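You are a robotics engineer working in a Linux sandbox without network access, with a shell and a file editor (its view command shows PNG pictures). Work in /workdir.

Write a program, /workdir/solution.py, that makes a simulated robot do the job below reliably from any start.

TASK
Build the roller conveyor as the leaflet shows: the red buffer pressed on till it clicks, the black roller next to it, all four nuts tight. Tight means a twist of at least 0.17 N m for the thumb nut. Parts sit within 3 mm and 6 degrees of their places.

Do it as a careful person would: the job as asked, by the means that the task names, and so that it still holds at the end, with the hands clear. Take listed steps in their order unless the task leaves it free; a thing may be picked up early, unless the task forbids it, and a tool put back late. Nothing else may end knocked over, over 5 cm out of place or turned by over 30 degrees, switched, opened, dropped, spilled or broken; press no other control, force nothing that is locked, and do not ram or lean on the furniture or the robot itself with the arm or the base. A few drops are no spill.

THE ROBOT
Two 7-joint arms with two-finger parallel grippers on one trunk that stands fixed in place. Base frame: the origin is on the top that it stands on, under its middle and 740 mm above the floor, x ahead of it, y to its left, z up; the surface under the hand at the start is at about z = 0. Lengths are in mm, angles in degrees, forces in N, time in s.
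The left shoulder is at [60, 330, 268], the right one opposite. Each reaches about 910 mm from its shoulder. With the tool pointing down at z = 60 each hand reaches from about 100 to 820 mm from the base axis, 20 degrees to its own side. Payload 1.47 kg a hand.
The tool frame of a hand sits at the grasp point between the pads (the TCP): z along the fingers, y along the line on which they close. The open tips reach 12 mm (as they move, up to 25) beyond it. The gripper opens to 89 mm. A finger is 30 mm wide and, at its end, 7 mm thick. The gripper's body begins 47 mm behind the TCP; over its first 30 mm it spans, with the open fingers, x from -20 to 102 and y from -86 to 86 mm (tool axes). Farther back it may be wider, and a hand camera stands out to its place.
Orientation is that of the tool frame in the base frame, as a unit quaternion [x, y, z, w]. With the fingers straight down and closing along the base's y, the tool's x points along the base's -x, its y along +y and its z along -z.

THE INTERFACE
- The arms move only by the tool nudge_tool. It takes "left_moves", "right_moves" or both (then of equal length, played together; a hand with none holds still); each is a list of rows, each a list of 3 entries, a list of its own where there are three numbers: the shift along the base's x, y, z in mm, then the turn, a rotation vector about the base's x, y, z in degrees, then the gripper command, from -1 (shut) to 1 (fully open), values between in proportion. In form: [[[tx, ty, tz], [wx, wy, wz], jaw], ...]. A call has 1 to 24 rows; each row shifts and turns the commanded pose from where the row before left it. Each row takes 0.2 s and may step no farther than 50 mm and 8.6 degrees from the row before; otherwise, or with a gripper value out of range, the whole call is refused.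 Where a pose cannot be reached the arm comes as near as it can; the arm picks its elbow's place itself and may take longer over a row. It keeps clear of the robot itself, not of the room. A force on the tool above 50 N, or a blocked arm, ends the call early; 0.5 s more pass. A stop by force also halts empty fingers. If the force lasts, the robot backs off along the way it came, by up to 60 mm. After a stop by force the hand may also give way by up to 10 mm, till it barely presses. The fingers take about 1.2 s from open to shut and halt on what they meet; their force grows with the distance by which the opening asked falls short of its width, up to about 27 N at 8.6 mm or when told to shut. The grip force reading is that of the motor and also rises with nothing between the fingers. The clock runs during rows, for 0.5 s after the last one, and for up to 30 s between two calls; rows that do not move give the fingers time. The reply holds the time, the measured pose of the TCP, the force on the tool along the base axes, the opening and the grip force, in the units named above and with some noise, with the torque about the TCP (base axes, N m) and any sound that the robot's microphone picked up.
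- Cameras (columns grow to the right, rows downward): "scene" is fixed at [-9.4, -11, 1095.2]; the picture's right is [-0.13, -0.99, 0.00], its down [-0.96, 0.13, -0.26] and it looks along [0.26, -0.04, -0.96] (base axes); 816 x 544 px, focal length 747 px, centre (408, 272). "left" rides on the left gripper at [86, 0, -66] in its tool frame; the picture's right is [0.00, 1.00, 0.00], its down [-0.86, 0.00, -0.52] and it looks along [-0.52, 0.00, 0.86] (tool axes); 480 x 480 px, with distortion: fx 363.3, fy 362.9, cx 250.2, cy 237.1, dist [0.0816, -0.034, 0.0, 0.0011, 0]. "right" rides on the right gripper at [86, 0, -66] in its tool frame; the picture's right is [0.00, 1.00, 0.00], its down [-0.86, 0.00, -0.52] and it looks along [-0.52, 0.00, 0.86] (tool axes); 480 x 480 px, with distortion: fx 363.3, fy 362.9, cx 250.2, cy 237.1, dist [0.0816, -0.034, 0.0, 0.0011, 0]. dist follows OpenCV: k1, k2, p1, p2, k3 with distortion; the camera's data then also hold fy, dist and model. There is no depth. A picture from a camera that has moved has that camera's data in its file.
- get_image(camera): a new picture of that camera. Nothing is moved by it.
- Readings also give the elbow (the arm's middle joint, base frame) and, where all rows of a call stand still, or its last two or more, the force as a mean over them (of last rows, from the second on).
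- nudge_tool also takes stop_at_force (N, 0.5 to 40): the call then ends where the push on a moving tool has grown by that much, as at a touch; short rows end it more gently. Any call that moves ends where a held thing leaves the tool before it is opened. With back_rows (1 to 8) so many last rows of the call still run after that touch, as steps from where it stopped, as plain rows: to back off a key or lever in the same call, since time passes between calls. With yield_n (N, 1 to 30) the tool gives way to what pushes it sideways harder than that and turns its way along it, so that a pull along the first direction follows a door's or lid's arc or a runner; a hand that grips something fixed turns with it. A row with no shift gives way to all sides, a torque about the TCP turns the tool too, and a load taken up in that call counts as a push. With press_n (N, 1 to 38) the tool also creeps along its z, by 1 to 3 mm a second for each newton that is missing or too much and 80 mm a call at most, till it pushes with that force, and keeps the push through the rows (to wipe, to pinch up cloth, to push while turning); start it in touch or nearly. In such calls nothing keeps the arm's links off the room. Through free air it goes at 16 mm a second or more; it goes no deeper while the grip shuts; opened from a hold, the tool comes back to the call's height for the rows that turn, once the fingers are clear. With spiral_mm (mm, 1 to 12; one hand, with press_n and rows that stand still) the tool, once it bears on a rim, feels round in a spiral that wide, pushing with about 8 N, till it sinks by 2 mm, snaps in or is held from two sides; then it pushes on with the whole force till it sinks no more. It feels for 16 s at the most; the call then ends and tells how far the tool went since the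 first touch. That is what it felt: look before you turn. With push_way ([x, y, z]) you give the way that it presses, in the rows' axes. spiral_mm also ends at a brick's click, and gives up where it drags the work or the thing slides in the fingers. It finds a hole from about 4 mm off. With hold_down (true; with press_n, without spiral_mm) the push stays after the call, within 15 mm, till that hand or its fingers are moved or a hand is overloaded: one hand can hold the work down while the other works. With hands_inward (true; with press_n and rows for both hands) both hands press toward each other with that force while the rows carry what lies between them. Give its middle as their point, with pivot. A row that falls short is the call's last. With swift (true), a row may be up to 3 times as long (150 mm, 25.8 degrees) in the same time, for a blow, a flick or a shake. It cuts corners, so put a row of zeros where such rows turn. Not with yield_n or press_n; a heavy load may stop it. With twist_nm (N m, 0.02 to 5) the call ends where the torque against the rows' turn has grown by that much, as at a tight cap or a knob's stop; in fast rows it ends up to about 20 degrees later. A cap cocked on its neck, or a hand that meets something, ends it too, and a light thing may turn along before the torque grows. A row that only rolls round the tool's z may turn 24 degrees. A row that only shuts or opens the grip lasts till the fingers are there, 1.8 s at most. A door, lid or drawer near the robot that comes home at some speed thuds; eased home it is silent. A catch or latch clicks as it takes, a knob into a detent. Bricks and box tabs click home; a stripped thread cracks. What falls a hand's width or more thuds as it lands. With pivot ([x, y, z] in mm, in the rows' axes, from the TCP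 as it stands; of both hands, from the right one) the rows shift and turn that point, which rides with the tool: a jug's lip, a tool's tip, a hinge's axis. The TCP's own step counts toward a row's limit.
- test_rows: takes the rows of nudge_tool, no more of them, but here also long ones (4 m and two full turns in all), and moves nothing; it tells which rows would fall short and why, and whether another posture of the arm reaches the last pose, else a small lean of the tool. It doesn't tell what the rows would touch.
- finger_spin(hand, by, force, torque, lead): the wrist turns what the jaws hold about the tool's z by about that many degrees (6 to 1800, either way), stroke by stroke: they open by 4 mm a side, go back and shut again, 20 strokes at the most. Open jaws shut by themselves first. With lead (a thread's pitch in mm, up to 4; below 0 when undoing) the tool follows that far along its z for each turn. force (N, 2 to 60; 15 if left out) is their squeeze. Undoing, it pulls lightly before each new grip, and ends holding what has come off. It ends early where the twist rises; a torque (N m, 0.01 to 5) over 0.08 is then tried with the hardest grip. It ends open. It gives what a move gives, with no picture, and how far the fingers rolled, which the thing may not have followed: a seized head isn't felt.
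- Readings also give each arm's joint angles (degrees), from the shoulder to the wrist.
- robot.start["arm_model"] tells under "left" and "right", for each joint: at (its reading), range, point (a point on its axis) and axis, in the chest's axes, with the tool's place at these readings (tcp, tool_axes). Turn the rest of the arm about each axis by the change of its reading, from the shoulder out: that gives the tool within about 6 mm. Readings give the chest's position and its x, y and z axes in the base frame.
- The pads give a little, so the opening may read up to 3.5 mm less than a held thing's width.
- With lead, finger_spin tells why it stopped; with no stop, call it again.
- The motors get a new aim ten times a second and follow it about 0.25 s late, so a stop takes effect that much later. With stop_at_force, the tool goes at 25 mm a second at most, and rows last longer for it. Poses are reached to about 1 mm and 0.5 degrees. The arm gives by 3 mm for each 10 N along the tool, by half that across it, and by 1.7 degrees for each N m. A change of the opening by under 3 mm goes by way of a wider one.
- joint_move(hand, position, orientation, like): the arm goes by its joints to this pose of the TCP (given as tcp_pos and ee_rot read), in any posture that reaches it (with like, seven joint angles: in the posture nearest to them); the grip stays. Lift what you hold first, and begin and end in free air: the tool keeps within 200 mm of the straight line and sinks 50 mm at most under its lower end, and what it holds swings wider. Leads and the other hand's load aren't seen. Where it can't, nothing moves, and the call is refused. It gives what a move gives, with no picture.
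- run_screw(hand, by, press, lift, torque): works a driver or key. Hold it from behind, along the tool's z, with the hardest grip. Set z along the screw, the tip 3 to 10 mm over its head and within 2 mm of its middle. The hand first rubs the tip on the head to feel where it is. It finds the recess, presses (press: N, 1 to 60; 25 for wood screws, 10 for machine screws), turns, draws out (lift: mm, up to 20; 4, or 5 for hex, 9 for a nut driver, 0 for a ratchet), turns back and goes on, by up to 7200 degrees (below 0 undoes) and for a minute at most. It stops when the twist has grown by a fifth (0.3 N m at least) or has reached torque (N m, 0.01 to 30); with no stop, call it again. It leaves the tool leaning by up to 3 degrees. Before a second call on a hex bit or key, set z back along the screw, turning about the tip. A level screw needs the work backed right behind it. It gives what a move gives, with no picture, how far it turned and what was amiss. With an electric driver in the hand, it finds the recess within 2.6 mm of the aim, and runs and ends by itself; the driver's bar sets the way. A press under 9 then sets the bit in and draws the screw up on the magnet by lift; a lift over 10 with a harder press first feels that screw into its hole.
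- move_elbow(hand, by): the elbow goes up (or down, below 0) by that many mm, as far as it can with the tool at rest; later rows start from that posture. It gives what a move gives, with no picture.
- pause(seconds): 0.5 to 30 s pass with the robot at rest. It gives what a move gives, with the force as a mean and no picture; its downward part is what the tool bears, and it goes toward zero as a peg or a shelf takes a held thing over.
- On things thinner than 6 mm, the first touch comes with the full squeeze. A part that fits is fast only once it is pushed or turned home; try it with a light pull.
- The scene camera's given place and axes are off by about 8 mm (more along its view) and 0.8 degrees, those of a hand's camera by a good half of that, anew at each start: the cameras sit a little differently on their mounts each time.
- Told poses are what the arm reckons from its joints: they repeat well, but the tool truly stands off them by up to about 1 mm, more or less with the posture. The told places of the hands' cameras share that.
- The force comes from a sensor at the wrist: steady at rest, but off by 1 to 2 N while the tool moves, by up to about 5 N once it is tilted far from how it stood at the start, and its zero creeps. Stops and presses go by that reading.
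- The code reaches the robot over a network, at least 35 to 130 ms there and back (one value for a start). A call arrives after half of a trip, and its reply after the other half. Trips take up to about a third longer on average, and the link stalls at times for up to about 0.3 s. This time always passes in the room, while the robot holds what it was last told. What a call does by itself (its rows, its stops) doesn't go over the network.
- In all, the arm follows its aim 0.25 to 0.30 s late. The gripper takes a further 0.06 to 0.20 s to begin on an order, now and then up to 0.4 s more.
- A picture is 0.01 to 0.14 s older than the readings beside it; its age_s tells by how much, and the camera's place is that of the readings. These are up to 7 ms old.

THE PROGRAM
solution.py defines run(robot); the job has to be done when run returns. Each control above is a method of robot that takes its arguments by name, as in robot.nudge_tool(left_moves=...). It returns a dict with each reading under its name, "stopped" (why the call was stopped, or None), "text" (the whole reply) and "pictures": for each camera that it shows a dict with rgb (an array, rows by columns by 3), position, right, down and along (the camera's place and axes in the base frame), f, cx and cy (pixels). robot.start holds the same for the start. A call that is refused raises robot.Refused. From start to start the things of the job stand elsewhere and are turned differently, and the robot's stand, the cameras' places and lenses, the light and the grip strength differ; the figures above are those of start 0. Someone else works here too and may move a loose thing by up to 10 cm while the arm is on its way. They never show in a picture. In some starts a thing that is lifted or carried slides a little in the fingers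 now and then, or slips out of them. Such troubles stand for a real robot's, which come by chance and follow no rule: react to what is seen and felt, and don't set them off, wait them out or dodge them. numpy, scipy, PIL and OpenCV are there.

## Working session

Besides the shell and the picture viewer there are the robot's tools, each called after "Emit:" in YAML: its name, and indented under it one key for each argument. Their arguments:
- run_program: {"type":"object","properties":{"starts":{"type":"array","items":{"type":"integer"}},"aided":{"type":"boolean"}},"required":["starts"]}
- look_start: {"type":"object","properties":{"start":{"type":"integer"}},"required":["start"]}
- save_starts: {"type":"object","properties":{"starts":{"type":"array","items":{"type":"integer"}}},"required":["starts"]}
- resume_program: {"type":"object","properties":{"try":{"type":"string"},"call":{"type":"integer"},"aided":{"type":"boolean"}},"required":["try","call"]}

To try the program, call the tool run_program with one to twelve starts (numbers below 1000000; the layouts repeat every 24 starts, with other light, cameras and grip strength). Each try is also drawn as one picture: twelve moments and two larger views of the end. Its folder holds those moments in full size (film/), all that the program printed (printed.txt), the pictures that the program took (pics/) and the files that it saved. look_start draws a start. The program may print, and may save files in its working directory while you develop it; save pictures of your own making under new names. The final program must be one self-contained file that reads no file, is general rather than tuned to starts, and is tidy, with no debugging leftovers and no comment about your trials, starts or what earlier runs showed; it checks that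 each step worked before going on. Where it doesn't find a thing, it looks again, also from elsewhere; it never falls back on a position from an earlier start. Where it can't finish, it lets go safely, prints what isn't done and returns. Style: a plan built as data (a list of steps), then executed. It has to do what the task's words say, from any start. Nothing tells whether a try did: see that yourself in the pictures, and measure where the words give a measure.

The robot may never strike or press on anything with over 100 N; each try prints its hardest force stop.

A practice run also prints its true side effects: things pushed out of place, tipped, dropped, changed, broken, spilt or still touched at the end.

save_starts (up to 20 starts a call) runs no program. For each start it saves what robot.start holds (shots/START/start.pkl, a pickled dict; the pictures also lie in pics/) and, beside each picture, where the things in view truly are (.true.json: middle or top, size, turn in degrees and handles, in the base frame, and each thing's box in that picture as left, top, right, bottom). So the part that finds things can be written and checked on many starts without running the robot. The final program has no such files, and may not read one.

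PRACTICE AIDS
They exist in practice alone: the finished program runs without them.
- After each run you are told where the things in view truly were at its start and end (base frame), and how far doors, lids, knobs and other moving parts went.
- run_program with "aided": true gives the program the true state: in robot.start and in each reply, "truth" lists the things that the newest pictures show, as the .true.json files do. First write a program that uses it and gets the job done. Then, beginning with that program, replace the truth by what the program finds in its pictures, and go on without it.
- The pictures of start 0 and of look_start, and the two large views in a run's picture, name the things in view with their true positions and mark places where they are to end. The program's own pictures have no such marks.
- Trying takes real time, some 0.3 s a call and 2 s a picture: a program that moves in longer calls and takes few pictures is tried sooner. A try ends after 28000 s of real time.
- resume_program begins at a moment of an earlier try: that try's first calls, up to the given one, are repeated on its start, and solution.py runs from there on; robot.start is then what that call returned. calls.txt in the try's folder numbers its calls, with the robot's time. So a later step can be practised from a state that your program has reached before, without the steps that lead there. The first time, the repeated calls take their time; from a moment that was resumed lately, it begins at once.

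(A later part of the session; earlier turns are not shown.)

```bash
cd /workdir && sed -n 480,900p solution.py
```

```text
        self.slopes = unit(np.diff(self.profile, axis=0) * (1, -1))

    def normals(self, face, outward):
        return outward * self.slopes[face, 0] + (0, 0, self.slopes[face, 1])

    def outline(self, eye):
        eye = apply(inverse(self.axis), eye)
        pieces = [self.rim(index, eye) for index in range(len(self.rings))]
        pieces += [side for face in range(1, len(self.rings)) for side in self.flanks(face, eye)]
        for hole, (height, _), sign in zip(self.holes, self.rings[[0, -1]], (-1, 1)):
            if hole and sign * (eye[2] - height) > 0.3 * np.linalg.norm(eye):
                pieces.append(arc((0, 0, height), hole, DARKER))
        edges = joined(pieces)
        rays = edges.points[:, None] + unit(eye - edges.points)[:, None] * np.geomspace(0.5, 60, 14)[:, None]
        radius = np.interp(rays[..., 2], *self.rings.T, left=0, right=0)
        hidden = (np.linalg.norm(rays[..., :2], axis=2) < radius - 0.15).any(1)
        return moved(self.axis, Edges(*(column[~hidden] for column in edges)))

    def rim(self, index, eye):
        """What shows of a ring: it is a silhouette where one face next to it is in view, a crease where both are."""
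        circle = arc((0, 0, self.rings[index, 0]), self.rings[index, 1], self.contrast)
        normals = [self.normals(face, circle.outward) for face in (index, index + 1)]
        below, above = ((normal * (eye - circle.points)).sum(1) > 0 for normal in normals)
        convex = np.linalg.det(self.slopes[index:index + 2]) > 0
        contrast = np.where((below & above)[:, None], DIFFERENT, circle.contrast)
        edges = Edges(circle.points, circle.along, unit(sum(normals)), contrast)
        return Edges(*(column[(below | above) & convex] for column in edges))

    def flanks(self, face, eye):
        (z0, r0), (z1, r1) = self.profile[face:face + 2]
        sideways, upward = self.slopes[face]
        reach = sideways * math.hypot(eye[0], eye[1])
        offset = sideways * r0 - upward * (eye[2] - z0)
        if z1 - z0 < 4 or abs(offset) >= 0.95 * reach:
            return []
        angles = math.atan2(eye[1], eye[0]) + np.array([-1, 1]) * math.acos(offset / reach)
        outwards = np.stack([np.cos(angles), np.sin(angles), 0 * angles], 1)
        return [line(r0 * out + (0, 0, z0), r1 * out + (0, 0, z1), out, self.contrast) for out in outwards]

    def surface(self):
        bands = []
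        for face, (start, end) in enumerate(zip(self.profile, self.profile[1:])):
            for height, radius in np.linspace(start, end, math.ceil(math.dist(start, end) / SURFACE_STEP) + 1):
                circle = arc((0, 0, height), max(radius, 0.1), DIFFERENT, spacing=SURFACE_STEP)
                bands.append(Surface(circle.points, self.normals(face, circle.outward)))
        points, normals = together(*bands)
        return Surface(apply(self.axis, points), normals @ self.axis[:3, :3].T)


# ---------------------------------------------------------------------------------------------
# The kit
# ---------------------------------------------------------------------------------------------

PLATE_TOP = 8.0
STUDS = ((-118.0, 46.0), (118.0, 46.0), (-118.0, -46.0), (118.0, -46.0))
STUD_TOP = 86.0
POST, POST_TOP = (122.0, 0.0), 62.0
NOTCHES = (-90.0, -54.0, -18.0, 18.0, 54.0, 90.0)
NOTCH_PROFILE = ((5.2, 11), (3.4, 9), (3.4, 2.2), (-3.4, 2.2), (-3.4, 9), (-5.2, 11))
BAR_HOLES = (118.0, -118.0)
BOARD_TOP, BOARD_HALF, PEG_PITCH, PEG_TOP = 9.0, 73.7, 52.0, 16.0
PEGS = tuple((PEG_PITCH * i, PEG_PITCH * j) for i in (-1, 0, 1) for j in (-1, 0, 1))
CRADLE_FLOOR, CRADLE_AXLES, CRADLE_TOP, CRADLE_HALF, CRADLE_SIDES = 5.0, 18.0, 22.0, 123.0, (-46.0, 46.0)
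CRADLE_SLOTS = (-105.0, -63.0, -21.0, 21.0, 63.0, 105.0)
ROLLER_BODY = 72.8
LEAFLET_HALF, LEAFLET_SLOPE = 210.8, 0.47
ALONG_X = frame(turn=(0, 90, 0))


def plate_outline(eye):
    arrow = ((-40, -4.8), (16, -4.8), (16, -13.8), (40, 0), (16, 13.8), (16, 4.8), (-40, 4.8))
    sides = silhouette((-139.8, -61.8, 1.2), (139.8, 61.8, PLATE_TOP - 1.3), BLUER, eye, 5)
    return joined(polygon(arrow, PLATE_TOP + 0.1, (0.6, 0.3, 0)) + sides)


def notched(half_length, notches, half_notch):
    ends = [-half_length] + [notch + side for notch in notches for side in (-half_notch, half_notch)] + [half_length]
    return list(zip(ends[::2], ends[1::2]))


def bar_holes(half_height, eye):
    shown = abs(eye[2]) > 0.3 * np.linalg.norm(eye)
    return [arc((x, 0, half_height * np.sign(eye[2])), 3.5, DARKER, spacing=0.8) for x in BAR_HOLES if shown]


def rail_outline(eye):
    """The face that is most in view: a side with the notches in it, the plain underside, or the top."""
    if abs(eye[1]) > abs(eye[2]):
        notches = [(x + dx, z) for x in NOTCHES[::-1] for dx, z in NOTCH_PROFILE]
        profile = polygon([(-130, -11), (130, -11), (130, 11), *notches, (-130, 11)], 0, LIGHTER, 3)
        return moved(frame((0, 8 * np.sign(eye[1]), 0), (90, 0, 0)), joined(profile))
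    lands = notched(130.0, NOTCHES if eye[2] > 0 else (), NOTCH_PROFILE[0][0])
    sides = [side for x0, x1 in lands for side in rectangle(x0, x1, -8, 8, 11 * np.sign(eye[2]), LIGHTER, 3)]
    return joined(bar_holes(11, eye) + sides)


def guide_outline(eye):
    return joined(bar_holes(7, eye) + silhouette((-130, -8, -7), (130, 8, 7), YELLOWER, eye))


def cradle_outline(eye):
    lands = [side for x0, x1 in notched(CRADLE_HALF, CRADLE_SLOTS, 5) for y in CRADLE_SIDES
             for side in rectangle(x0, x1, y - 6, y + 6, CRADLE_TOP, DIFFERENT, 4)]
    floor = silhouette((-CRADLE_HALF, -36, 0), (CRADLE_HALF, 36, CRADLE_FLOOR), BROWNER, eye, 1.2)
    return joined(lands + [side for side in floor if side.along[0, 1]])


def board_outline(eye):
    return joined(silhouette((-BOARD_HALF, -BOARD_HALF, 0), (BOARD_HALF, BOARD_HALF, BOARD_TOP), BROWNER, eye))


def leaflet_outline(eye):
    foot = line((-LEAFLET_HALF, 0, 1), (LEAFLET_HALF, 0, 1), (0, -1, 0), LIGHTER, 8)
    return joined([foot] + [line((x, 0, 0), (x, 50 * LEAFLET_SLOPE, 50), (np.sign(x), 0, 0), LIGHTER)
                            for x in (-LEAFLET_HALF, LEAFLET_HALF)])


def leaflet_surface():
    x, z = (grid.ravel() for grid in np.meshgrid(np.linspace(-LEAFLET_HALF, LEAFLET_HALF, 83), np.arange(0, 150, 3)))
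    return Surface(np.stack([x, z * LEAFLET_SLOPE, z], 1), np.tile(unit((0, -1, LEAFLET_SLOPE)), (len(x), 1)))


def pin(x, y, bottom, top, radius):
    return Turned(((bottom, radius), (top, radius)), DIFFERENT, axis=frame((x, y, 0))).surface()


class Rest(NamedTuple):
    """A way for a thing to lie about, and the span of the turns from there on that make it look different."""
    pose: np.ndarray
    span: float


def rests(axis, *heights_and_spans):
    """Rests that follow from the upright one by quarter turns about an axis."""
    return tuple(Rest(frame((0, 0, height), 90 * quarter * np.array(axis)), span)
                 for quarter, (height, span) in enumerate(heights_and_spans))


def upright(height, span):
    return (Rest(frame((0, 0, height)), span),)


@dataclass(frozen=True, eq=False)
class Kind:
    """What a kind of thing looks like, and how it lies about."""
    name: str
    outline: Callable
    surface: Surface
    coloured: Callable
    rests: tuple
    slack: float = 0.0  # how far along its length a fit has to be tried anew

    @classmethod
    def turned(cls, name, shape, *more):
        return cls(name, shape.outline, shape.surface(), *more)


ROLLED, TIPPED = (1, 0, 0), (0, 1, 0)
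WOOD = hue_within(15, 36, 0.3, 0.7)
ROLLER_SHAPE = Turned(((-53, 2.8), (-36.4, 2.8), (-36.4, 8), (-34.4, 9.9), (34.4, 9.9), (36.4, 8), (36.4, 2.8),
                       (53, 2.8)), DIFFERENT, axis=ALONG_X)

PLATE = Kind("base plate", plate_outline,
             together(box_surface((-140, -62, 0), (140, 62, PLATE_TOP)), pin(*POST, PLATE_TOP, POST_TOP, 7),
                      *(pin(*stud, PLATE_TOP, STUD_TOP, 3) for stud in STUDS)),
             hue_within(200, 240, 0.3, 0.7), upright(0, 360))
BOARD = Kind("peg board", board_outline,
             together(box_surface((-BOARD_HALF, -BOARD_HALF, 0), (BOARD_HALF, BOARD_HALF, BOARD_TOP)),
                      *(pin(*peg, BOARD_TOP, PEG_TOP, 2.5) for peg in PEGS)), WOOD, upright(0, 90))
CRADLE = Kind("roller cradle", cradle_outline,
              together(box_surface((-CRADLE_HALF, -52, 0), (CRADLE_HALF, 52, CRADLE_FLOOR)),
                       *(box_surface((-CRADLE_HALF, y - 6, 0), (CRADLE_HALF, y + 6, CRADLE_TOP))
                         for y in CRADLE_SIDES)), WOOD, upright(0, 180), 15)
LEAFLET = Kind("leaflet", leaflet_outline, leaflet_surface(), grey_within(1.1, 9),
               (Rest(level(0, 0, 0, -110), 40),), 30)
SLEEVE = Kind.turned("leg sleeve", Turned(((-14.5, 8.8), (15, 8.8)), DARKER, (3.5, 3.5)), grey_within(0, 1.0),
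                     rests(TIPPED, (15, 0), (9, 180)))
NUT = Kind.turned("thumb nut", Turned(((-8, 8.1), (-3.4, 8.1), (-3.4, 11.5), (7.8, 11.5)), YELLOWER, (4, 4)),
                  hue_within(35, 60, 0.55), rests(TIPPED, (8, 0), (11.7, 360), (8, 0)))
BUFFER = Kind.turned("red buffer", Turned(((-16, 10.9), (12.5, 10.9), (15.7, 8)), REDDER, (4.4, 0)),
                     hue_within(-15, 14, 0.5), rests(TIPPED, (16, 0), (11, 360), (16, 0)))
RAIL = Kind("side rail", rail_outline, box_surface((-130, -8, -11), (130, 8, 11)), grey_within(0.6, 9),
            rests(ROLLED, (11, 180), (8, 360), (11, 180)))
GUIDE = Kind("guide bar", guide_outline, box_surface((-130, -8, -7), (130, 8, 7)), bright_yellow,
             rests(ROLLED, (7, 180), (8, 180)))
ROLLER = Kind.turned("steel roller", ROLLER_SHAPE, grey_within(0.7, 9), upright(9.7, 180), 2.5)
BRAKE = Kind.turned("black roller", ROLLER_SHAPE, grey_within(0, 0.7), upright(9.7, 180), 2.5)
BARS, ROLLERS = (RAIL, GUIDE), (ROLLER, BRAKE)
LAYERS = ((NUT,), (GUIDE,), ROLLERS, (RAIL,))  # what can be taken off the conveyor again, from the top down
# The feet of the two arms, and the camera's mast between them.
FEET = Kind("robot's feet", None, together(*(pin(x, y, 0, 80, 60) for x, y in ((60, 330), (60, -330), (0, 0)))),
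            grey_within(0, 9), ())

# How many of each loose thing there are, the large ones first.
KIT = {BOARD: 1, CRADLE: 1, RAIL: 2, GUIDE: 2, ROLLER: 5, BRAKE: 1, BUFFER: 1, NUT: 4, SLEEVE: 4}
# The places in the two holders, each with the parts that it may hold and their poses there.
POCKETS = {BOARD: [{kind: frame((*peg, BOARD_TOP)) @ kind.rests[0].pose for kind in (SLEEVE, NUT, BUFFER)}
                   for peg in PEGS],
           CRADLE: [{kind: level(x, 0, CRADLE_AXLES, 90) for kind in ROLLERS} for x in CRADLE_SLOTS]}
# Level floors that a stray part may lie on: half their length, half their width, and their height.
FLOORS = {PLATE: (140, 62, PLATE_TOP), BOARD: (BOARD_HALF, BOARD_HALF, BOARD_TOP),
          CRADLE: (CRADLE_HALF, 40, CRADLE_FLOOR)}
# About how high a part lies that has fallen on other loose parts, on the conveyor, or on top of its guide bars.
HEAP, DECK, GUIDE_TOP = 20.0, 52.0, 74.0


# ---------------------------------------------------------------------------------------------
# Finding things
# ---------------------------------------------------------------------------------------------

# How far a fit may shift and turn a thing that lies on a known level, and one that doesn't.
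ON_A_LEVEL, ANYHOW = (8, 8, 0, 0, 0, 5), (8, 8, 8, 10, 10, 5)
WORK_AREA = ((40.0, -640.0), (600.0, 640.0))
PLAIN_SCORE, DOUBTFUL_SCORE = 0.25, 0.12  # how well close views have to match a stray part


class Sighting(NamedTuple):
    """A pose, with the shares of the outline that fits, of the surface that has its colour and that is in view."""
    pose: np.ndarray
    quality: float
    colour: float
    shown: float

    @property
    def likeness(self):
        return self.quality * self.colour

    @property
    def score(self):
        return self.likeness * self.shown


def judged(views, kind, pose, quality=1.0):
    points, normals = apply(pose, kind.surface.points), kind.surface.normals @ pose[:3, :3].T
    facing = np.array([(normals * unit(view.eye - points)).sum(1) for view in views])
    shown = np.array([view.shows(points) for view in views]) & (facing > 0.2)
    if not shown.any():
        return Sighting(pose, 0.0, 0.0, 0.0)
    coloured = np.array([kind.coloured(view.hsv[cells]) * view.novel[cells]
                         for view in views for cells in [view.cells(points)]])
    return Sighting(pose, quality, np.average(coloured, weights=facing * shown), shown.sum() / (facing > 0.2).sum())


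def refit(views, kind, guesses, spread=ON_A_LEVEL, reaches=(10, 5, 3, 2), axes=np.eye(4)):
    """The best sighting of a thing that lies near one of some guesses."""
    sightings = (judged(views, kind, *fit(views, guess, kind.outline, spread, reaches, axes)) for guess in guesses)
    return max(sightings, key=lambda sighting: sighting.likeness)


def lengthwise(pose, reach):
    """Guesses along a thing's length, where a fit is easily caught by the wrong edge."""
    count, along = min(math.ceil(reach / 2.5), 3), pose[:3, 0 if abs(pose[2, 0]) < 0.7 else 2]
    return [shifted(pose, shift * along) for shift in np.linspace(-reach, reach, 2 * count + 1)]


def likely_spots(view, kind, rest, floor, area):
    """Where in an area of a level floor a view has edges that run as the thing's do, with its colour between them."""
    top_edges = apply(rest.pose, kind.outline(apply(inverse(rest.pose), (0, 0, FAR))).points)
    size, height = np.linalg.norm(top_edges[:, :2], axis=1).max(), np.median(top_edges[:, 2])
    top = TopView(view, floor + height, np.clip(size / 25, 1.2, 3.5), np.add(area, [[-size], [size]]))
    eye = np.array((0, 0, FAR)) if area is WORK_AREA else view.eye - (*np.mean(area, 0), floor)

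    def flattened(points):
        return (eye + (points - eye) * (eye[2] - height) / (eye[2] - points[:, 2:]))[:, :2]

    directions = [cv2.GaussianBlur(image, (0, 0), 0.7) for image in top.edge_directions()]
    colour = kind.coloured(hsv(top.rgb)) * top.novel * top.shown
    best, best_yaw = np.zeros_like(colour), np.zeros_like(colour)
    for yaw in np.linspace(0, rest.span, math.ceil(math.radians(rest.span) * size / top.step / 2) + 1):
        pose = level(0, 0, 0, yaw) @ rest.pose
        own_eye = apply(inverse(pose), eye)
        edges = moved(pose, kind.outline(own_eye))
        points = flattened(edges.points)
        along = unit(flattened(edges.points + edges.along) - points)
        body = apply(pose, kind.surface.points[kind.surface.normals @ unit(own_eye) > 0.4])
        agreement = (top.gather(directions[0], points, along[:, 1] ** 2 - along[:, 0] ** 2)
                     + top.gather(directions[1], points, -2 * along[:, 0] * along[:, 1]))
        response = agreement * top.gather(colour, flattened(body[np.abs(body[:, 2] - height) < 35]))
        best_yaw[response > best] = yaw
        best = np.maximum(best, response)
    spots = ((top.corner + top.step * np.array(cell), best_yaw[cell]) for cell in top.peaks(best, 0.03, 9))
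    return [level(*place, floor, yaw) @ rest.pose for place, yaw in spots
            if (area[0] <= place).all() and (place <= area[1]).all()]


def towards_eye(view, pose, rise):
    ray = view.eye - pose[:3, 3]
    return shifted(pose, ray * rise / ray[2])


def propped(views, view, kind, rest, spot):
    """Of the heights and slopes at which a spot looks much the same in one view, the one that suits all views best."""
    across = (spot @ inverse(rest.pose))[:3, 1]
    poses = (nudged(towards_eye(view, spot, height - spot[2, 3]), (0, 0, 0), slope * across)
             for height, slope in product(range(8, 95, 5), (0, -8, 8, -16, 16, -28, 28)))
    return max((judged(views, kind, pose) for pose in poses if Thing(kind, pose).points[:, 2].min() > -3),
               key=lambda sighting: sighting.score).pose


@dataclass(eq=False)
class Thing:
    kind: Kind
    pose: np.ndarray
    stray: bool = False

    @property
    def points(self):
        return apply(self.pose, self.kind.surface.points)

    @property
    def quarters(self):
        """By how many quarter turns it lies over: the number of its rest."""
        return int(np.argmax([rest.pose[2, :3] @ self.pose[2, :3] for rest in self.kind.rests]))

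    def alike(self):
        """The poses in which it looks the same."""
        rest = self.kind.rests[self.quarters]
        return [self.pose @ inverse(rest.pose) @ level(0, 0, 0, turn) @ rest.pose
                for turn in np.arange(0, 360, rest.span or 15)]

    def gap_to(self, other):
        return KDTree(self.points[:, :2]).query(other.points[:, :2])[0].min()

    def covers(self, other):
        """Whether some of it lies above another thing, so that that one can't be lifted."""
        underside, points = self.points[self.kind.surface.normals @ self.pose[2, :3] < -0.5], other.points
        gaps, nearest = KDTree(points[:, :2]).query(underside[:, :2], distance_upper_bound=2.5)
        over = np.isfinite(gaps)
        return bool((underside[over, 2] > points[nearest[over], 2] + 4).any())


class Bench:
    """What is known of the table: the fixed things, among them the parts already built in, and the loose ones."""

    def __init__(self):
        self.fixed, self.loose = [Thing(FEET, np.eye(4))], []
        self.lost = []  # parts that have fallen, or weren't where they seemed to be

    def others(self, *without):
        return [thing for thing in self.fixed + self.loose if thing not in without]

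    def all_of(self, kind):
        return [thing for thing in self.others() if thing.kind is kind]

    def missing(self, kind):
        return KIT.get(kind, 1) - len(self.all_of(kind))

    def obstacles(self, *without):
        return np.vstack([thing.points for thing in self.others(*without)])

    def floor_under(self, pose):
        """The plate or the holder that lies under a pose, if any."""
        for kind, (half_length, half_width, _) in FLOORS.items():
            for thing in self.all_of(kind):
                x, y, _ = apply(inverse(thing.pose), pose[:3, 3])
                if abs(x) < half_length and abs(y) < half_width:
                    return thing
        return None

    def contents(self, holder):
        return [thing for thing in self.loose if thing is not holder and self.floor_under(thing.pose) is holder]

    def on_plate(self):
        """The loose parts that reach over the base plate."""
        to_plate, half = inverse(self.all_of(PLATE)[0].pose), np.array(FLOORS[PLATE][:2]) - 3
        return [thing for thing in self.loose
                if thing.stray and (np.abs(apply(to_plate, thing.points)[:, :2]) < half).all(1).any()]

    def hindrance(self, thing, *without):
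        """What to take away to get at a part: a loose one that lies on it or at it, else the conveyor's top layer."""
        parts = [part for part in self.loose if part.kind in FITTINGS and part not in (thing, *without)]
        layers = ([part for part in self.fixed if part.kind in layer] for layer in LAYERS)
        top_layer = next(filter(None, layers), [])
        for candidates in ([part for part in parts if part.covers(thing)],
                           top_layer if any(part.covers(thing) for part in self.fixed) else [],
                           [part for part in parts if part.gap_to(thing) < 15],
                           top_layer if self.all_of(PLATE)[0].gap_to(thing) < 40 else []):
            if candidates:
                return min(candidates, key=thing.gap_to)
        return None

    def discounted(self, views, *without):
        for view in views:
            view.discount(self.others(*without))
        return views

    def heights(self):
        """The heights at which to look for stray parts."""
        guided = any(thing.kind is GUIDE for thing in self.fixed)
        return (0, HEAP, DECK, GUIDE_TOP) if guided else (0, HEAP, DECK)

    def spots(self, view, kind, rest, height, area=WORK_AREA):
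        """The likely spots for a thing, the best first. At height 0 it lies on whatever floor there is."""
        for spot in likely_spots(view, kind, rest, height, area):
            floor = self.floor_under(spot)
            if floor and not height:
                yield towards_eye(view, spot, FLOORS[floor.kind][2])
            elif height < DECK or floor and floor.kind is PLATE:
                yield spot

    def sightings(self, views, kind, rests, heights, least):
        """What each view by itself shows of a kind of thing, the best first, for as long as some are missing."""
        found = [(refit([view], kind, lengthwise(spot, kind.slack)), view)
                 for view, rest, height in product(self.discounted(views), rests, heights)
                 for spot in islice(self.spots(view, kind, rest, height), 5)]
        for sighting, view in sorted(found, key=lambda pair: -pair[0].score):
            if sighting.score < least or not self.missing(kind):
                return
            if judged(self.discounted([view]), kind, sighting.pose, sighting.quality).score > least:
                yield sighting.pose

    def seek(self, views, kind):
        """Notes as many upright things of a kind as are missing, and what lies in their pockets."""
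        if self.missing(kind):
            for pose in self.sightings(views, kind, kind.rests[:1], (0,), 0.15):
                (self.loose if kind in KIT else self.fixed).append(Thing(kind, pose))
        if kind in POCKETS and not self.missing(kind):
            holder, views = self.all_of(kind)[0], self.discounted(views)
            for pocket in POCKETS[kind]:
                self.look_into(views, {part: holder.pose @ pose for part, pose in pocket.items()})
```

```bash
cd /workdir && sed -n 900,1300p solution.py
```

```text
    def look_into(self, views, pocket):
        """Notes which part lies in a pocket, by its colour."""
        seen = [(judged([view], kind, pose), kind) for view in views for kind, pose in pocket.items()]
        sighting, kind = max(seen, key=lambda pair: pair[0].score)
        settled = any(math.dist(thing.pose[:3, 3], sighting.pose[:3, 3]) < 9
                      for thing in self.loose + self.lost if thing.kind in pocket)
        if sighting.score > 0.45 and self.missing(kind) and not settled:
            self.loose.append(Thing(kind, sighting.pose))

    def traces(self, views, kind):
        """Places to look at more closely for as long as parts of a kind are missing, the likeliest first."""
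        wanted, tried = self.missing(kind), []
        for pose in self.sightings(views, kind, kind.rests, self.heights(), 0.08) if wanted else ():
            if len(tried) <= wanted + 1 and all(distance(pose, other) > 25 for other in tried):
                tried.append(pose)
                yield pose

    def identify(self, views, kind, trace):
        """The score and the pose of the best match for a part near a trace in close views, however it lies."""
        options, area = [], trace[:2, 3] + [[-45], [45]]
        for view, rest, height in product(self.discounted(views), kind.rests, self.heights()):
            for spot, turn in product(islice(self.spots(view, kind, rest, height, area), 1 if height else 2),
                                      range(0, int(rest.span) or 1, 180)):
                spot = nudged(spot, (0, 0, 0), (0, 0, turn))
                tries = [(spot, ANYHOW), (propped(views, view, kind, rest, spot), ANYHOW), (spot, ON_A_LEVEL)]
                for guess, spread in tries[:2] if height else tries:
                    sighting = refit(views, kind, lengthwise(guess, kind.slack), spread)
                    oddness = (spread is ANYHOW) + (rest is not kind.rests[0])
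                    if Thing(kind, sighting.pose).points[:, 2].min() > -3:
                        options.append((sighting.likeness * sighting.shown ** 0.5 * 0.85 ** oddness, sighting.pose))
        score, pose = max(options, key=lambda option: option[0], default=(0, trace))
        if kind is RAIL:  # it may have been matched one notch off
            pose = refit(views, kind, lengthwise(pose, NOTCHES[1] - NOTCHES[0])).pose
        return score, pose

    def accept_likeliest(self, doubtful):
        """Takes doubtful matches for the parts that are still missing, least those where the fingers found none."""
        def weight(score, thing):
            return score * 0.7 ** sum(distance(thing.pose, other.pose) < 15 for other in self.lost)

        for score, thing in sorted(doubtful, key=lambda match: -weight(*match)):
            known = any(distance(thing.pose, other.pose) < 15 for other in self.all_of(thing.kind))
            if score > DOUBTFUL_SCORE and self.missing(thing.kind) and not known:
                self.loose.append(thing)


# ---------------------------------------------------------------------------------------------
# An arm
# ---------------------------------------------------------------------------------------------

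TRAVEL_HEIGHT, LOOK_DISTANCE = 150.0, 50.0
LEAST_RADIUS, MOST_RADIUS = 178.0, 680.0  # the ring round its foot in which an arm reaches down to the table
WRIST_LENGTH, WRIST_OFFSET = 247.0, 76.0  # how far the wrist's joint lies behind the TCP, and beside the tool's axis
HEADING_SPAN = 135.0  # how far the wrist turns either way from its middle heading
PARKED_JOINTS = (45.0, -80.0, -45.0, 133.0, -50.0, 113.0, -25.0)


class Trouble(Exception):
    """A step did not go as it should."""


def cleared(tool):
    """A tool pose brought to the height for travelling: back along its axis, or straight up if that is flat."""
    rise = max(TRAVEL_HEIGHT - tool[2, 3], 0)
    return backed(tool, rise / -tool[2, 2]) if tool[2, 2] < -0.7 else raised(tool, rise)


class Arm:
    """One arm with its gripper and camera. It keeps track of the pose that it was last told."""

    def __init__(self, robot, side, sounds):
        self.robot, self.side, self.sounds = robot, side, sounds
        self.outward = 1 if side == "left" else -1
        self.foot, self.other_foot = (level(60, y * self.outward, 0) for y in (330, -330))
        self.middle_heading = 150.0 * self.outward
        self.parking = tool_pose((250, 560 * self.outward, 280), self.middle_heading)
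        self.mount, self.plate = CAMERA_ON_TOOL, None
        self.read(robot.start)
        self.aim, self.gap = self.pose, FULL_OPENING

    def listen(self, reply):
        self.sounds += re.findall(r"snap|click|pop", str(reply.get("heard", "")))

    def read(self, reply):
        self.pose = frame(reply[f"{self.side}_tcp_pos"])
        self.pose[:3, :3] = Rotation.from_quat(reply[f"{self.side}_ee_rot"]).as_matrix()
        self.opening = reply[f"{self.side}_opening"]
        self.joints = np.array(reply[f"{self.side}_joint angles"])
        self.stopped = "out of reach" if "out of reach" in reply["text"] else reply.get("stopped")
        self.listen(reply)

    def heading(self, pose):
        """A tool pose's yaw, counted so that the wrist can turn straight from one to another."""
        return self.middle_heading + wrapped(yaw_of(pose) - self.middle_heading)

    def row(self, shift=(0, 0, 0), turn=(0, 0, 0)):
        return [[float(v) for v in shift], [float(v) for v in turn], 2 * self.gap / FULL_OPENING - 1]

    def rows_between(self, start, end, step, turn_step):
        yaws = self.heading(start), self.heading(end)
        tilts = [frame(turn=(0, 0, -yaw)) @ shifted(pose, -pose[:3, 3]) for yaw, pose in zip(yaws, (start, end))]
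        shift, turn, tilt = end[:3, 3] - start[:3, 3], yaws[1] - yaws[0], turn_between(*tilts)
        count = math.ceil(max(np.linalg.norm(shift) / step, (abs(turn) + np.linalg.norm(tilt)) / turn_step, 1))
        poses = [level(*(start[:3, 3] + part * shift), yaws[0] + part * turn) @ frame(turn=part * tilt) @ tilts[0]
                 for part in np.linspace(0, 1, count + 1)]
        return [self.row(shift / count, turn_between(a, b)) for a, b in zip(poses, poses[1:])]

    def rows(self, poses, step, turn_step):
        return [row for a, b in zip([self.aim, *poses], poses) for row in self.rows_between(a, b, step, turn_step)]

    def play(self, rows, **options):
        """Plays rows and tells whether they ran to their end."""
        for first in range(0, len(rows), 24):
            self.read(self.robot.nudge_tool(**{f"{self.side}_moves": rows[first:first + 24]}, **options))
            if self.stopped:
                self.aim = self.pose
                return False
        return True

    def attempt(self, *poses, step=45.0, turn_step=8.4, rest=0, **options):
        """Moves through poses, rests for so many rows, and tells whether nothing stopped it."""
        rows = self.rows(poses, step, turn_step) + [self.row()] * rest
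        self.aim = poses[-1]
        if not self.play(rows, **options):
            return False
        drift = self.pose[:3, 3] - self.aim[:3, 3]
        self.aim = nudged(self.aim, 0.3 * drift, 0.3 * turn_between(self.aim, self.pose))
        return True

    def move(self, *poses, **options):
        if not self.attempt(*poses, **options):
            raise Trouble(f"the {self.side} arm was stopped ({self.stopped})")

    def way_to(self, goal):
        """The poses that lead up, over everything on the table, and down to a goal."""
        up, over = (cleared(tool) for tool in (self.aim, goal))
        return [pose for pose, end in ((up, self.aim), (over, goal)) if pose[2, 3] > end[2, 3] + 1] + [goal]

    def travel(self, goal, step=45.0):
        self.move(*self.way_to(goal), step=step, rest=3)

    def may_reach(self, pose):
        """Whether a pose is worth testing: in the arm's ring, not far on the other side, the wrist clear of things."""
        wrist = backed(pose, WRIST_LENGTH)
        outwards = unit((pose - self.foot)[:2, 3]) @ pose[:2, 2]
        return (LEAST_RADIUS <= distance(wrist, self.foot) <= MOST_RADIUS and distance(pose, self.foot) > 110
                and pose[1, 3] * self.outward > -200 and wrist[2, 3] - WRIST_OFFSET * max(outwards, 0) > 90
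                and distance(wrist, self.other_foot) > 220 and np.linalg.norm(wrist[:2, 3]) > 130
                and abs(self.heading(pose) - self.middle_heading) <= HEADING_SPAN)

    def reaches(self, goal, *onward):
        """Whether the arm can travel to a goal, go on through more poses and get up again."""
        poses = self.way_to(goal) + list(onward)
        rows = self.rows(poses + [cleared(poses[-1])], 1000, 60)
        return "fall short" not in self.robot.test_rows(**{f"{self.side}_moves": rows})["text"]

    def grip(self, gap):
        self.gap = gap
        self.play([self.row()])

    def holds(self, width):
        return abs(self.opening - width) < 3.5

    def release(self, gap):
        self.grip(gap)
        self.move(backed(self.aim, LOOK_DISTANCE), step=20, rest=2)

    def settle(self, goal, shift=0.35, turn=0.15):
        """Comes closer to a pose than one move does. The joints stick, so each try takes a run-up."""
        for _ in range(5):
            self.move(nudged(goal, (0, 0, 4), (0, 0, 1.5)), goal, rest=2)
            if distance(goal, self.pose) < shift and abs(turn_between(self.pose, goal)[2]) < turn:
                return

    def look(self):
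        reply = self.robot.get_image(camera=self.side)
        self.listen(reply)
        return View(reply["pictures"][self.side], self.pose[:3, 3], self.opening, self.mount)

    def look_from(self, pose):
        self.travel(pose)
        return self.look()

    def rise(self, height):
        """Goes up to a height, and if the robot itself is in the way, out to its own side as well."""
        for aside in (0, 60, 120):
            if self.pose[2, 3] < height - 20:
                self.attempt(shifted(at_height(cleared(self.aim), height), (aside, aside * self.outward, 0)), rest=1)
        if self.pose[2, 3] < height - 20:
            raise Trouble(f"the {self.side} arm doesn't get up ({self.stopped})")

    def park(self):
        """Goes aside. Joints that have wound up, or that keep it from getting there, are set back high in the air."""
        if distance(self.aim, self.parking) < 20:
            return
        self.rise(TRAVEL_HEIGHT)
        arrived = self.attempt(*self.way_to(self.parking), rest=3)
        if arrived and np.abs(self.joints - PARKED_JOINTS)[:3].max() < 80:
            return
        self.rise(self.parking[2, 3])
        self.read(self.robot.joint_move(hand=self.side, position=self.parking[:3, 3].tolist(), like=list(PARKED_JOINTS),
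                                        orientation=Rotation.from_matrix(self.parking[:3, :3]).as_quat().tolist()))
        self.aim = self.pose

    def screw_down(self, turn, pitch, torque):
        """Turns a nut stroke by stroke, brings the open hand round again, and tells whether the torque was reached."""
        yaw, wrist = yaw_of(self.pose), self.joints[-1]
        self.read(self.robot.finger_spin(hand=self.side, by=turn, lead=pitch, torque=torque))
        tight = "torque asked for" in str(self.stopped)
        back = (wrist - self.joints[-1]) * self.outward
        back += wrapped(yaw - yaw_of(self.pose) - back)
        count = int(abs(back) / 23) + 1
        self.play([self.row(turn=(0, 0, back / count))] * count + [self.row()] * 2)
        self.aim = self.pose
        return tight


def calibrated(views, plate):
    """The camera's place on the tool and the plate's pose that explain several views of the plate."""
    def applied(values):
        for view in views:
            view.remount(CAMERA_ON_TOOL @ frame(values[:3], values[3:6]))
        return plate @ level(*values[6:8], 0, values[8])

    def misses(values):
        return misses_of(matches, applied(values))

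    values = np.zeros(9)
    for reach in (20, 12, 8, 4, 3, 2):
        pose = applied(values)
        matches = [match_edges(view, pose, PLATE.outline, reach) for view in views]
        if None in matches:
            raise Trouble("the base plate is out of sight")
        values = solve(misses, values, (5, 5, 5, 0.6, 0.6, 0.6, 20, 20, 10), max(reach / 4, 0.4))
    if np.mean(np.abs(misses(values)) < 1.5) < 0.8:
        raise Trouble("the views of the base plate don't agree")
    return CAMERA_ON_TOOL @ frame(values[:3], values[3:6]), applied(values)


# ---------------------------------------------------------------------------------------------
# Ways to take hold of things
# ---------------------------------------------------------------------------------------------

TIP_MARGIN = 1.5  # how far the fingers stay above the floor
ROLLS, LEANS, DEPTHS = (0, -10, 10, -20, 20), (0, -15, 15, 30), (7, 4, 1.5, -1)


class Grasp(NamedTuple):
    """The tool's pose in a thing's frame, the width held, the opening to come with, and how unwelcome it is.

    With a roll, the hand comes in turned about the thing's length, and the thing follows as it is gripped.
    """
    tool: np.ndarray
    width: float
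    gap: float
    cost: float = 0.0
    roll: np.ndarray = np.eye(4)

    def on(self, pose):
        return pose @ self.roll @ self.tool

    def squared(self, held):
        """A thing's pose in the tool's frame, once the pads have centred it and turned it parallel to themselves."""
        result = inverse(self.tool)
        result[[0, 2], 3] = held[[0, 2], 3]
        return result


def bar_grasps(heights, offsets):
    """Grasps from the middle towards the camera's side, so that the camera sees most of the bar."""
    return [Grasp(tool_pose((-offset, 0, height), 0), 16, 23, abs(offset - offsets[0]) / 15 + (height - heights[0]) / 3)
            for height, offset in product(heights, offsets)]


# The grasps for upright things. The board is held across two of its pegs, the cradle by a side.
GRASPS = {
    SLEEVE: [Grasp(tool_pose((0, 0, 21), 0), 18, 28)],
    BUFFER: [Grasp(tool_pose((0, 0, 17), 0), 22, 32)],
    NUT: [Grasp(tool_pose((0, 0, 19.5), 0), 23.5, 34)],
    RAIL: bar_grasps((18, 22), (40, 25, 55)),
    GUIDE: bar_grasps((23.5,), (40, 20, 60, 80)),
    ROLLER: [Grasp(tool_pose((0, 0, 17), 0), 19, 27)],
    BRAKE: [Grasp(tool_pose((0, 0, 17), 0), 19, 27)],
    BOARD: [Grasp(tool_pose((x, PEG_PITCH / 2, BOARD_TOP + 24), yaw), PEG_PITCH + 5, 70, abs(x) / 50)
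            for x, yaw in product((-PEG_PITCH, 0, PEG_PITCH), (0, 180))],
    CRADLE: [Grasp(tool_pose((x, CRADLE_SIDES[1], 34.5), yaw), 12, 24, abs(x) / 25)
             for x, yaw in product(range(-105, 106, 21), (0, 180))],
}


def half_size(kind, quarters):
    return np.abs(apply(kind.rests[quarters].pose, kind.surface.points)).max(0)[:2]


def sides_of(kind, quarters):
    """Pairs of sides to close on: heading, width, offsets along them, depths of the tips under the middle, rolls."""
    length, width = 2 * half_size(kind, quarters)
    if kind in BARS:
        return [(0, width, range(-100, 101, 20), DEPTHS, ROLLS)]
    if kind in ROLLERS:
        return [(0, width, range(-36, 37, 12), DEPTHS, ROLLS), (90, ROLLER_BODY, (-8, 0, 8), (-4,), (0,))]
    if quarters % 2:
        return [(0, width, np.linspace(-length, length, 5) / 2, DEPTHS, ROLLS), (90, length, (-8, 0, 8), DEPTHS, ROLLS)]
    return [(0, width, (-8, 0, 8), DEPTHS[:3], ROLLS)]


def makeshift_grasps(kind, quarters):
    """Grasps that are only good for carrying a part elsewhere: off its middle, shallow, or leaning out of the way."""
    rest, grasps = kind.rests[quarters].pose, []
    for heading, width, offsets, depths, rolls in sides_of(kind, quarters):
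        to_part = inverse(rest) @ level(0, 0, rest[2, 3], heading)
        for offset, depth, roll, yaw, lean in product(offsets, depths, rolls, (0, 180), LEANS):
            tool = backed(to_part @ tool_pose((offset, 0, 0), yaw, lean), tip_reach(width) - depth)
            cost = 2.5 * abs(offset) / max(offsets) + abs(lean) / 20 + abs(roll) / 10 - depth / 3
            grasps.append(Grasp(tool, width, width + 7 + abs(roll) / 5, cost, frame(turn=roll * to_part[:3, 0])))
            if not roll:
                grasps.append(Grasp(tool, width, width + 3.6, cost + 4))
    return grasps


def tipping_grasp(kind, quarters):
    """A grasp from which the hand can lean over by a quarter turn, and set a round part down in its previous rest."""
    width = 2 * half_size(kind, quarters)[1]
    grasp = inverse(kind.rests[quarters].pose) @ tool_pose((0, 0, 0), 180, -20)
    for rest in (kind.rests[quarters].pose, kind.rests[quarters - 1].pose):
        grasp = inverse(rest) @ raised(rest @ grasp, TIP_MARGIN - lowest(rest @ grasp, width))
    return Grasp(grasp, width, width + 10)


def passing_grasp(kind, quarters, end):
    """A grasp towards one end (1 or -1) of a bar, which leaves room for the other hand."""
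    width = 2 * half_size(kind, quarters)[1]
    tool = tool_pose((60 * end, 0, TIP_REACH + 3), 90 - 90 * end)
    return Grasp(inverse(kind.rests[quarters].pose) @ tool, width, width + 9)


def righting_grasps(kind, quarters):
    if kind in BARS:
        return [passing_grasp(kind, quarters, end) for end in (1, -1)]
    return [tipping_grasp(kind, quarters)]


def room_for(tool, openings, obstacles):
    """How much room the hand has at a pose; none if it is too near the table."""
    if lowest(tool, min(openings)) < TIP_MARGIN - 0.5:
        return 0.0
    return min(clearance(tool, opening, obstacles) for opening in openings)


@dataclass
class Load:
    """A part in the fingers, with its pose in the tool's frame and the rest that it was taken from."""
    kind: Kind
    held: np.ndarray
    width: float
    quarters: int


def in_hand(view, load):
    """Where a held part is now. A picture tells depth poorly, so it has moved down or tilted only if that shows."""
    def after(slips):
        guesses = [view.tool @ frame(slip) @ load.held for slip in slips]
        return refit([view], load.kind, guesses, (5, 0.3, 5, 0, 8, 0.1), (18, 12, 7, 3, 2), view.tool)

    steady = refit([view], load.kind, [view.tool @ load.held], (2, 0.3, 0, 0, 0.3, 0.1), (7, 3, 2), view.tool)
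    slid = after(product((0, -5, 5), (0,), (0, 5)))
    if max(steady.likeness, slid.likeness) < 0.25 and load.kind in BARS:
        slid = after(product(range(-96, 97, 12), (0,), (0,)))
    change = inverse(view.tool) @ slid.pose - load.held
    has_slid = abs(change[2, 3]) > 2 or abs(change[0, 3]) > 2 or np.abs(change[:3, :3]).max() > 0.03
    return slid if has_slid and slid.likeness > steady.likeness + 0.05 else steady


class Fitting(NamedTuple):
    """How a part goes in."""
    depth: float  # how far it slides after it first meets its place
    release: float  # the opening to let go with
    ahead: float = 0.0  # how far towards the camera's side the hand has to aim


FITTINGS = {SLEEVE: Fitting(78, 28), RAIL: Fitting(48, 24), ROLLER: Fitting(9, 23.5), BRAKE: Fitting(9, 23.5),
            BUFFER: Fitting(12, 32, 0.7), GUIDE: Fitting(26, 23), NUT: Fitting(6, 32, 0.6)}
# Where a part is offered in turn if it doesn't go in: shifts along and across the hand's heading, and a turn.
OFFERS = ((0, 0, 0), (0, 0, 0), (0.9, 0, 0), (-0.9, 0, 0), (0, -0.8, 0), (0, 0.8, 0), (0, 0, 0.4), (0, 0, -0.4),
          (1, -1, 0), (1, 1, 0), (-1, -1, 0), (-1, 1, 0), (1.8, 0, 0), (-1.8, 0, 0), (0, -1.7, 0), (0, 1.7, 0))


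# ---------------------------------------------------------------------------------------------
# The work
# ---------------------------------------------------------------------------------------------

# Points (x, y, height) to look down from: over the whole table, closer, and round the edges.
WIDE_STATIONS = ((275, 240, 420), (330, 30, 420), (275, -240, 420))
CLOSE_STATIONS = tuple((310, y, 300) for y in (450, 280, 100, -100, -280, -450))
OUTER_STATIONS = ((440, 500, 330), (230, 540, 330), (140, 110, 330), (280, 45, 270), (400, 45, 270), (140, -110, 330),
                  (230, -540, 330), (440, -500, 330))
# Poses for calibrating a camera: ahead of and beside the plate's middle, and the heading.
CALIBRATION = ((40, 85, 20), (40, -75, 20), (0, -25, 90), (0, 115, 90), (-10, 0, 180), (0, -95, 265))
SPARE_PLACES = tuple(product(range(150, 521, 20), range(-480, 481, 20)))
MEETING_POINT = (370.0, 0.0, 200.0)
```

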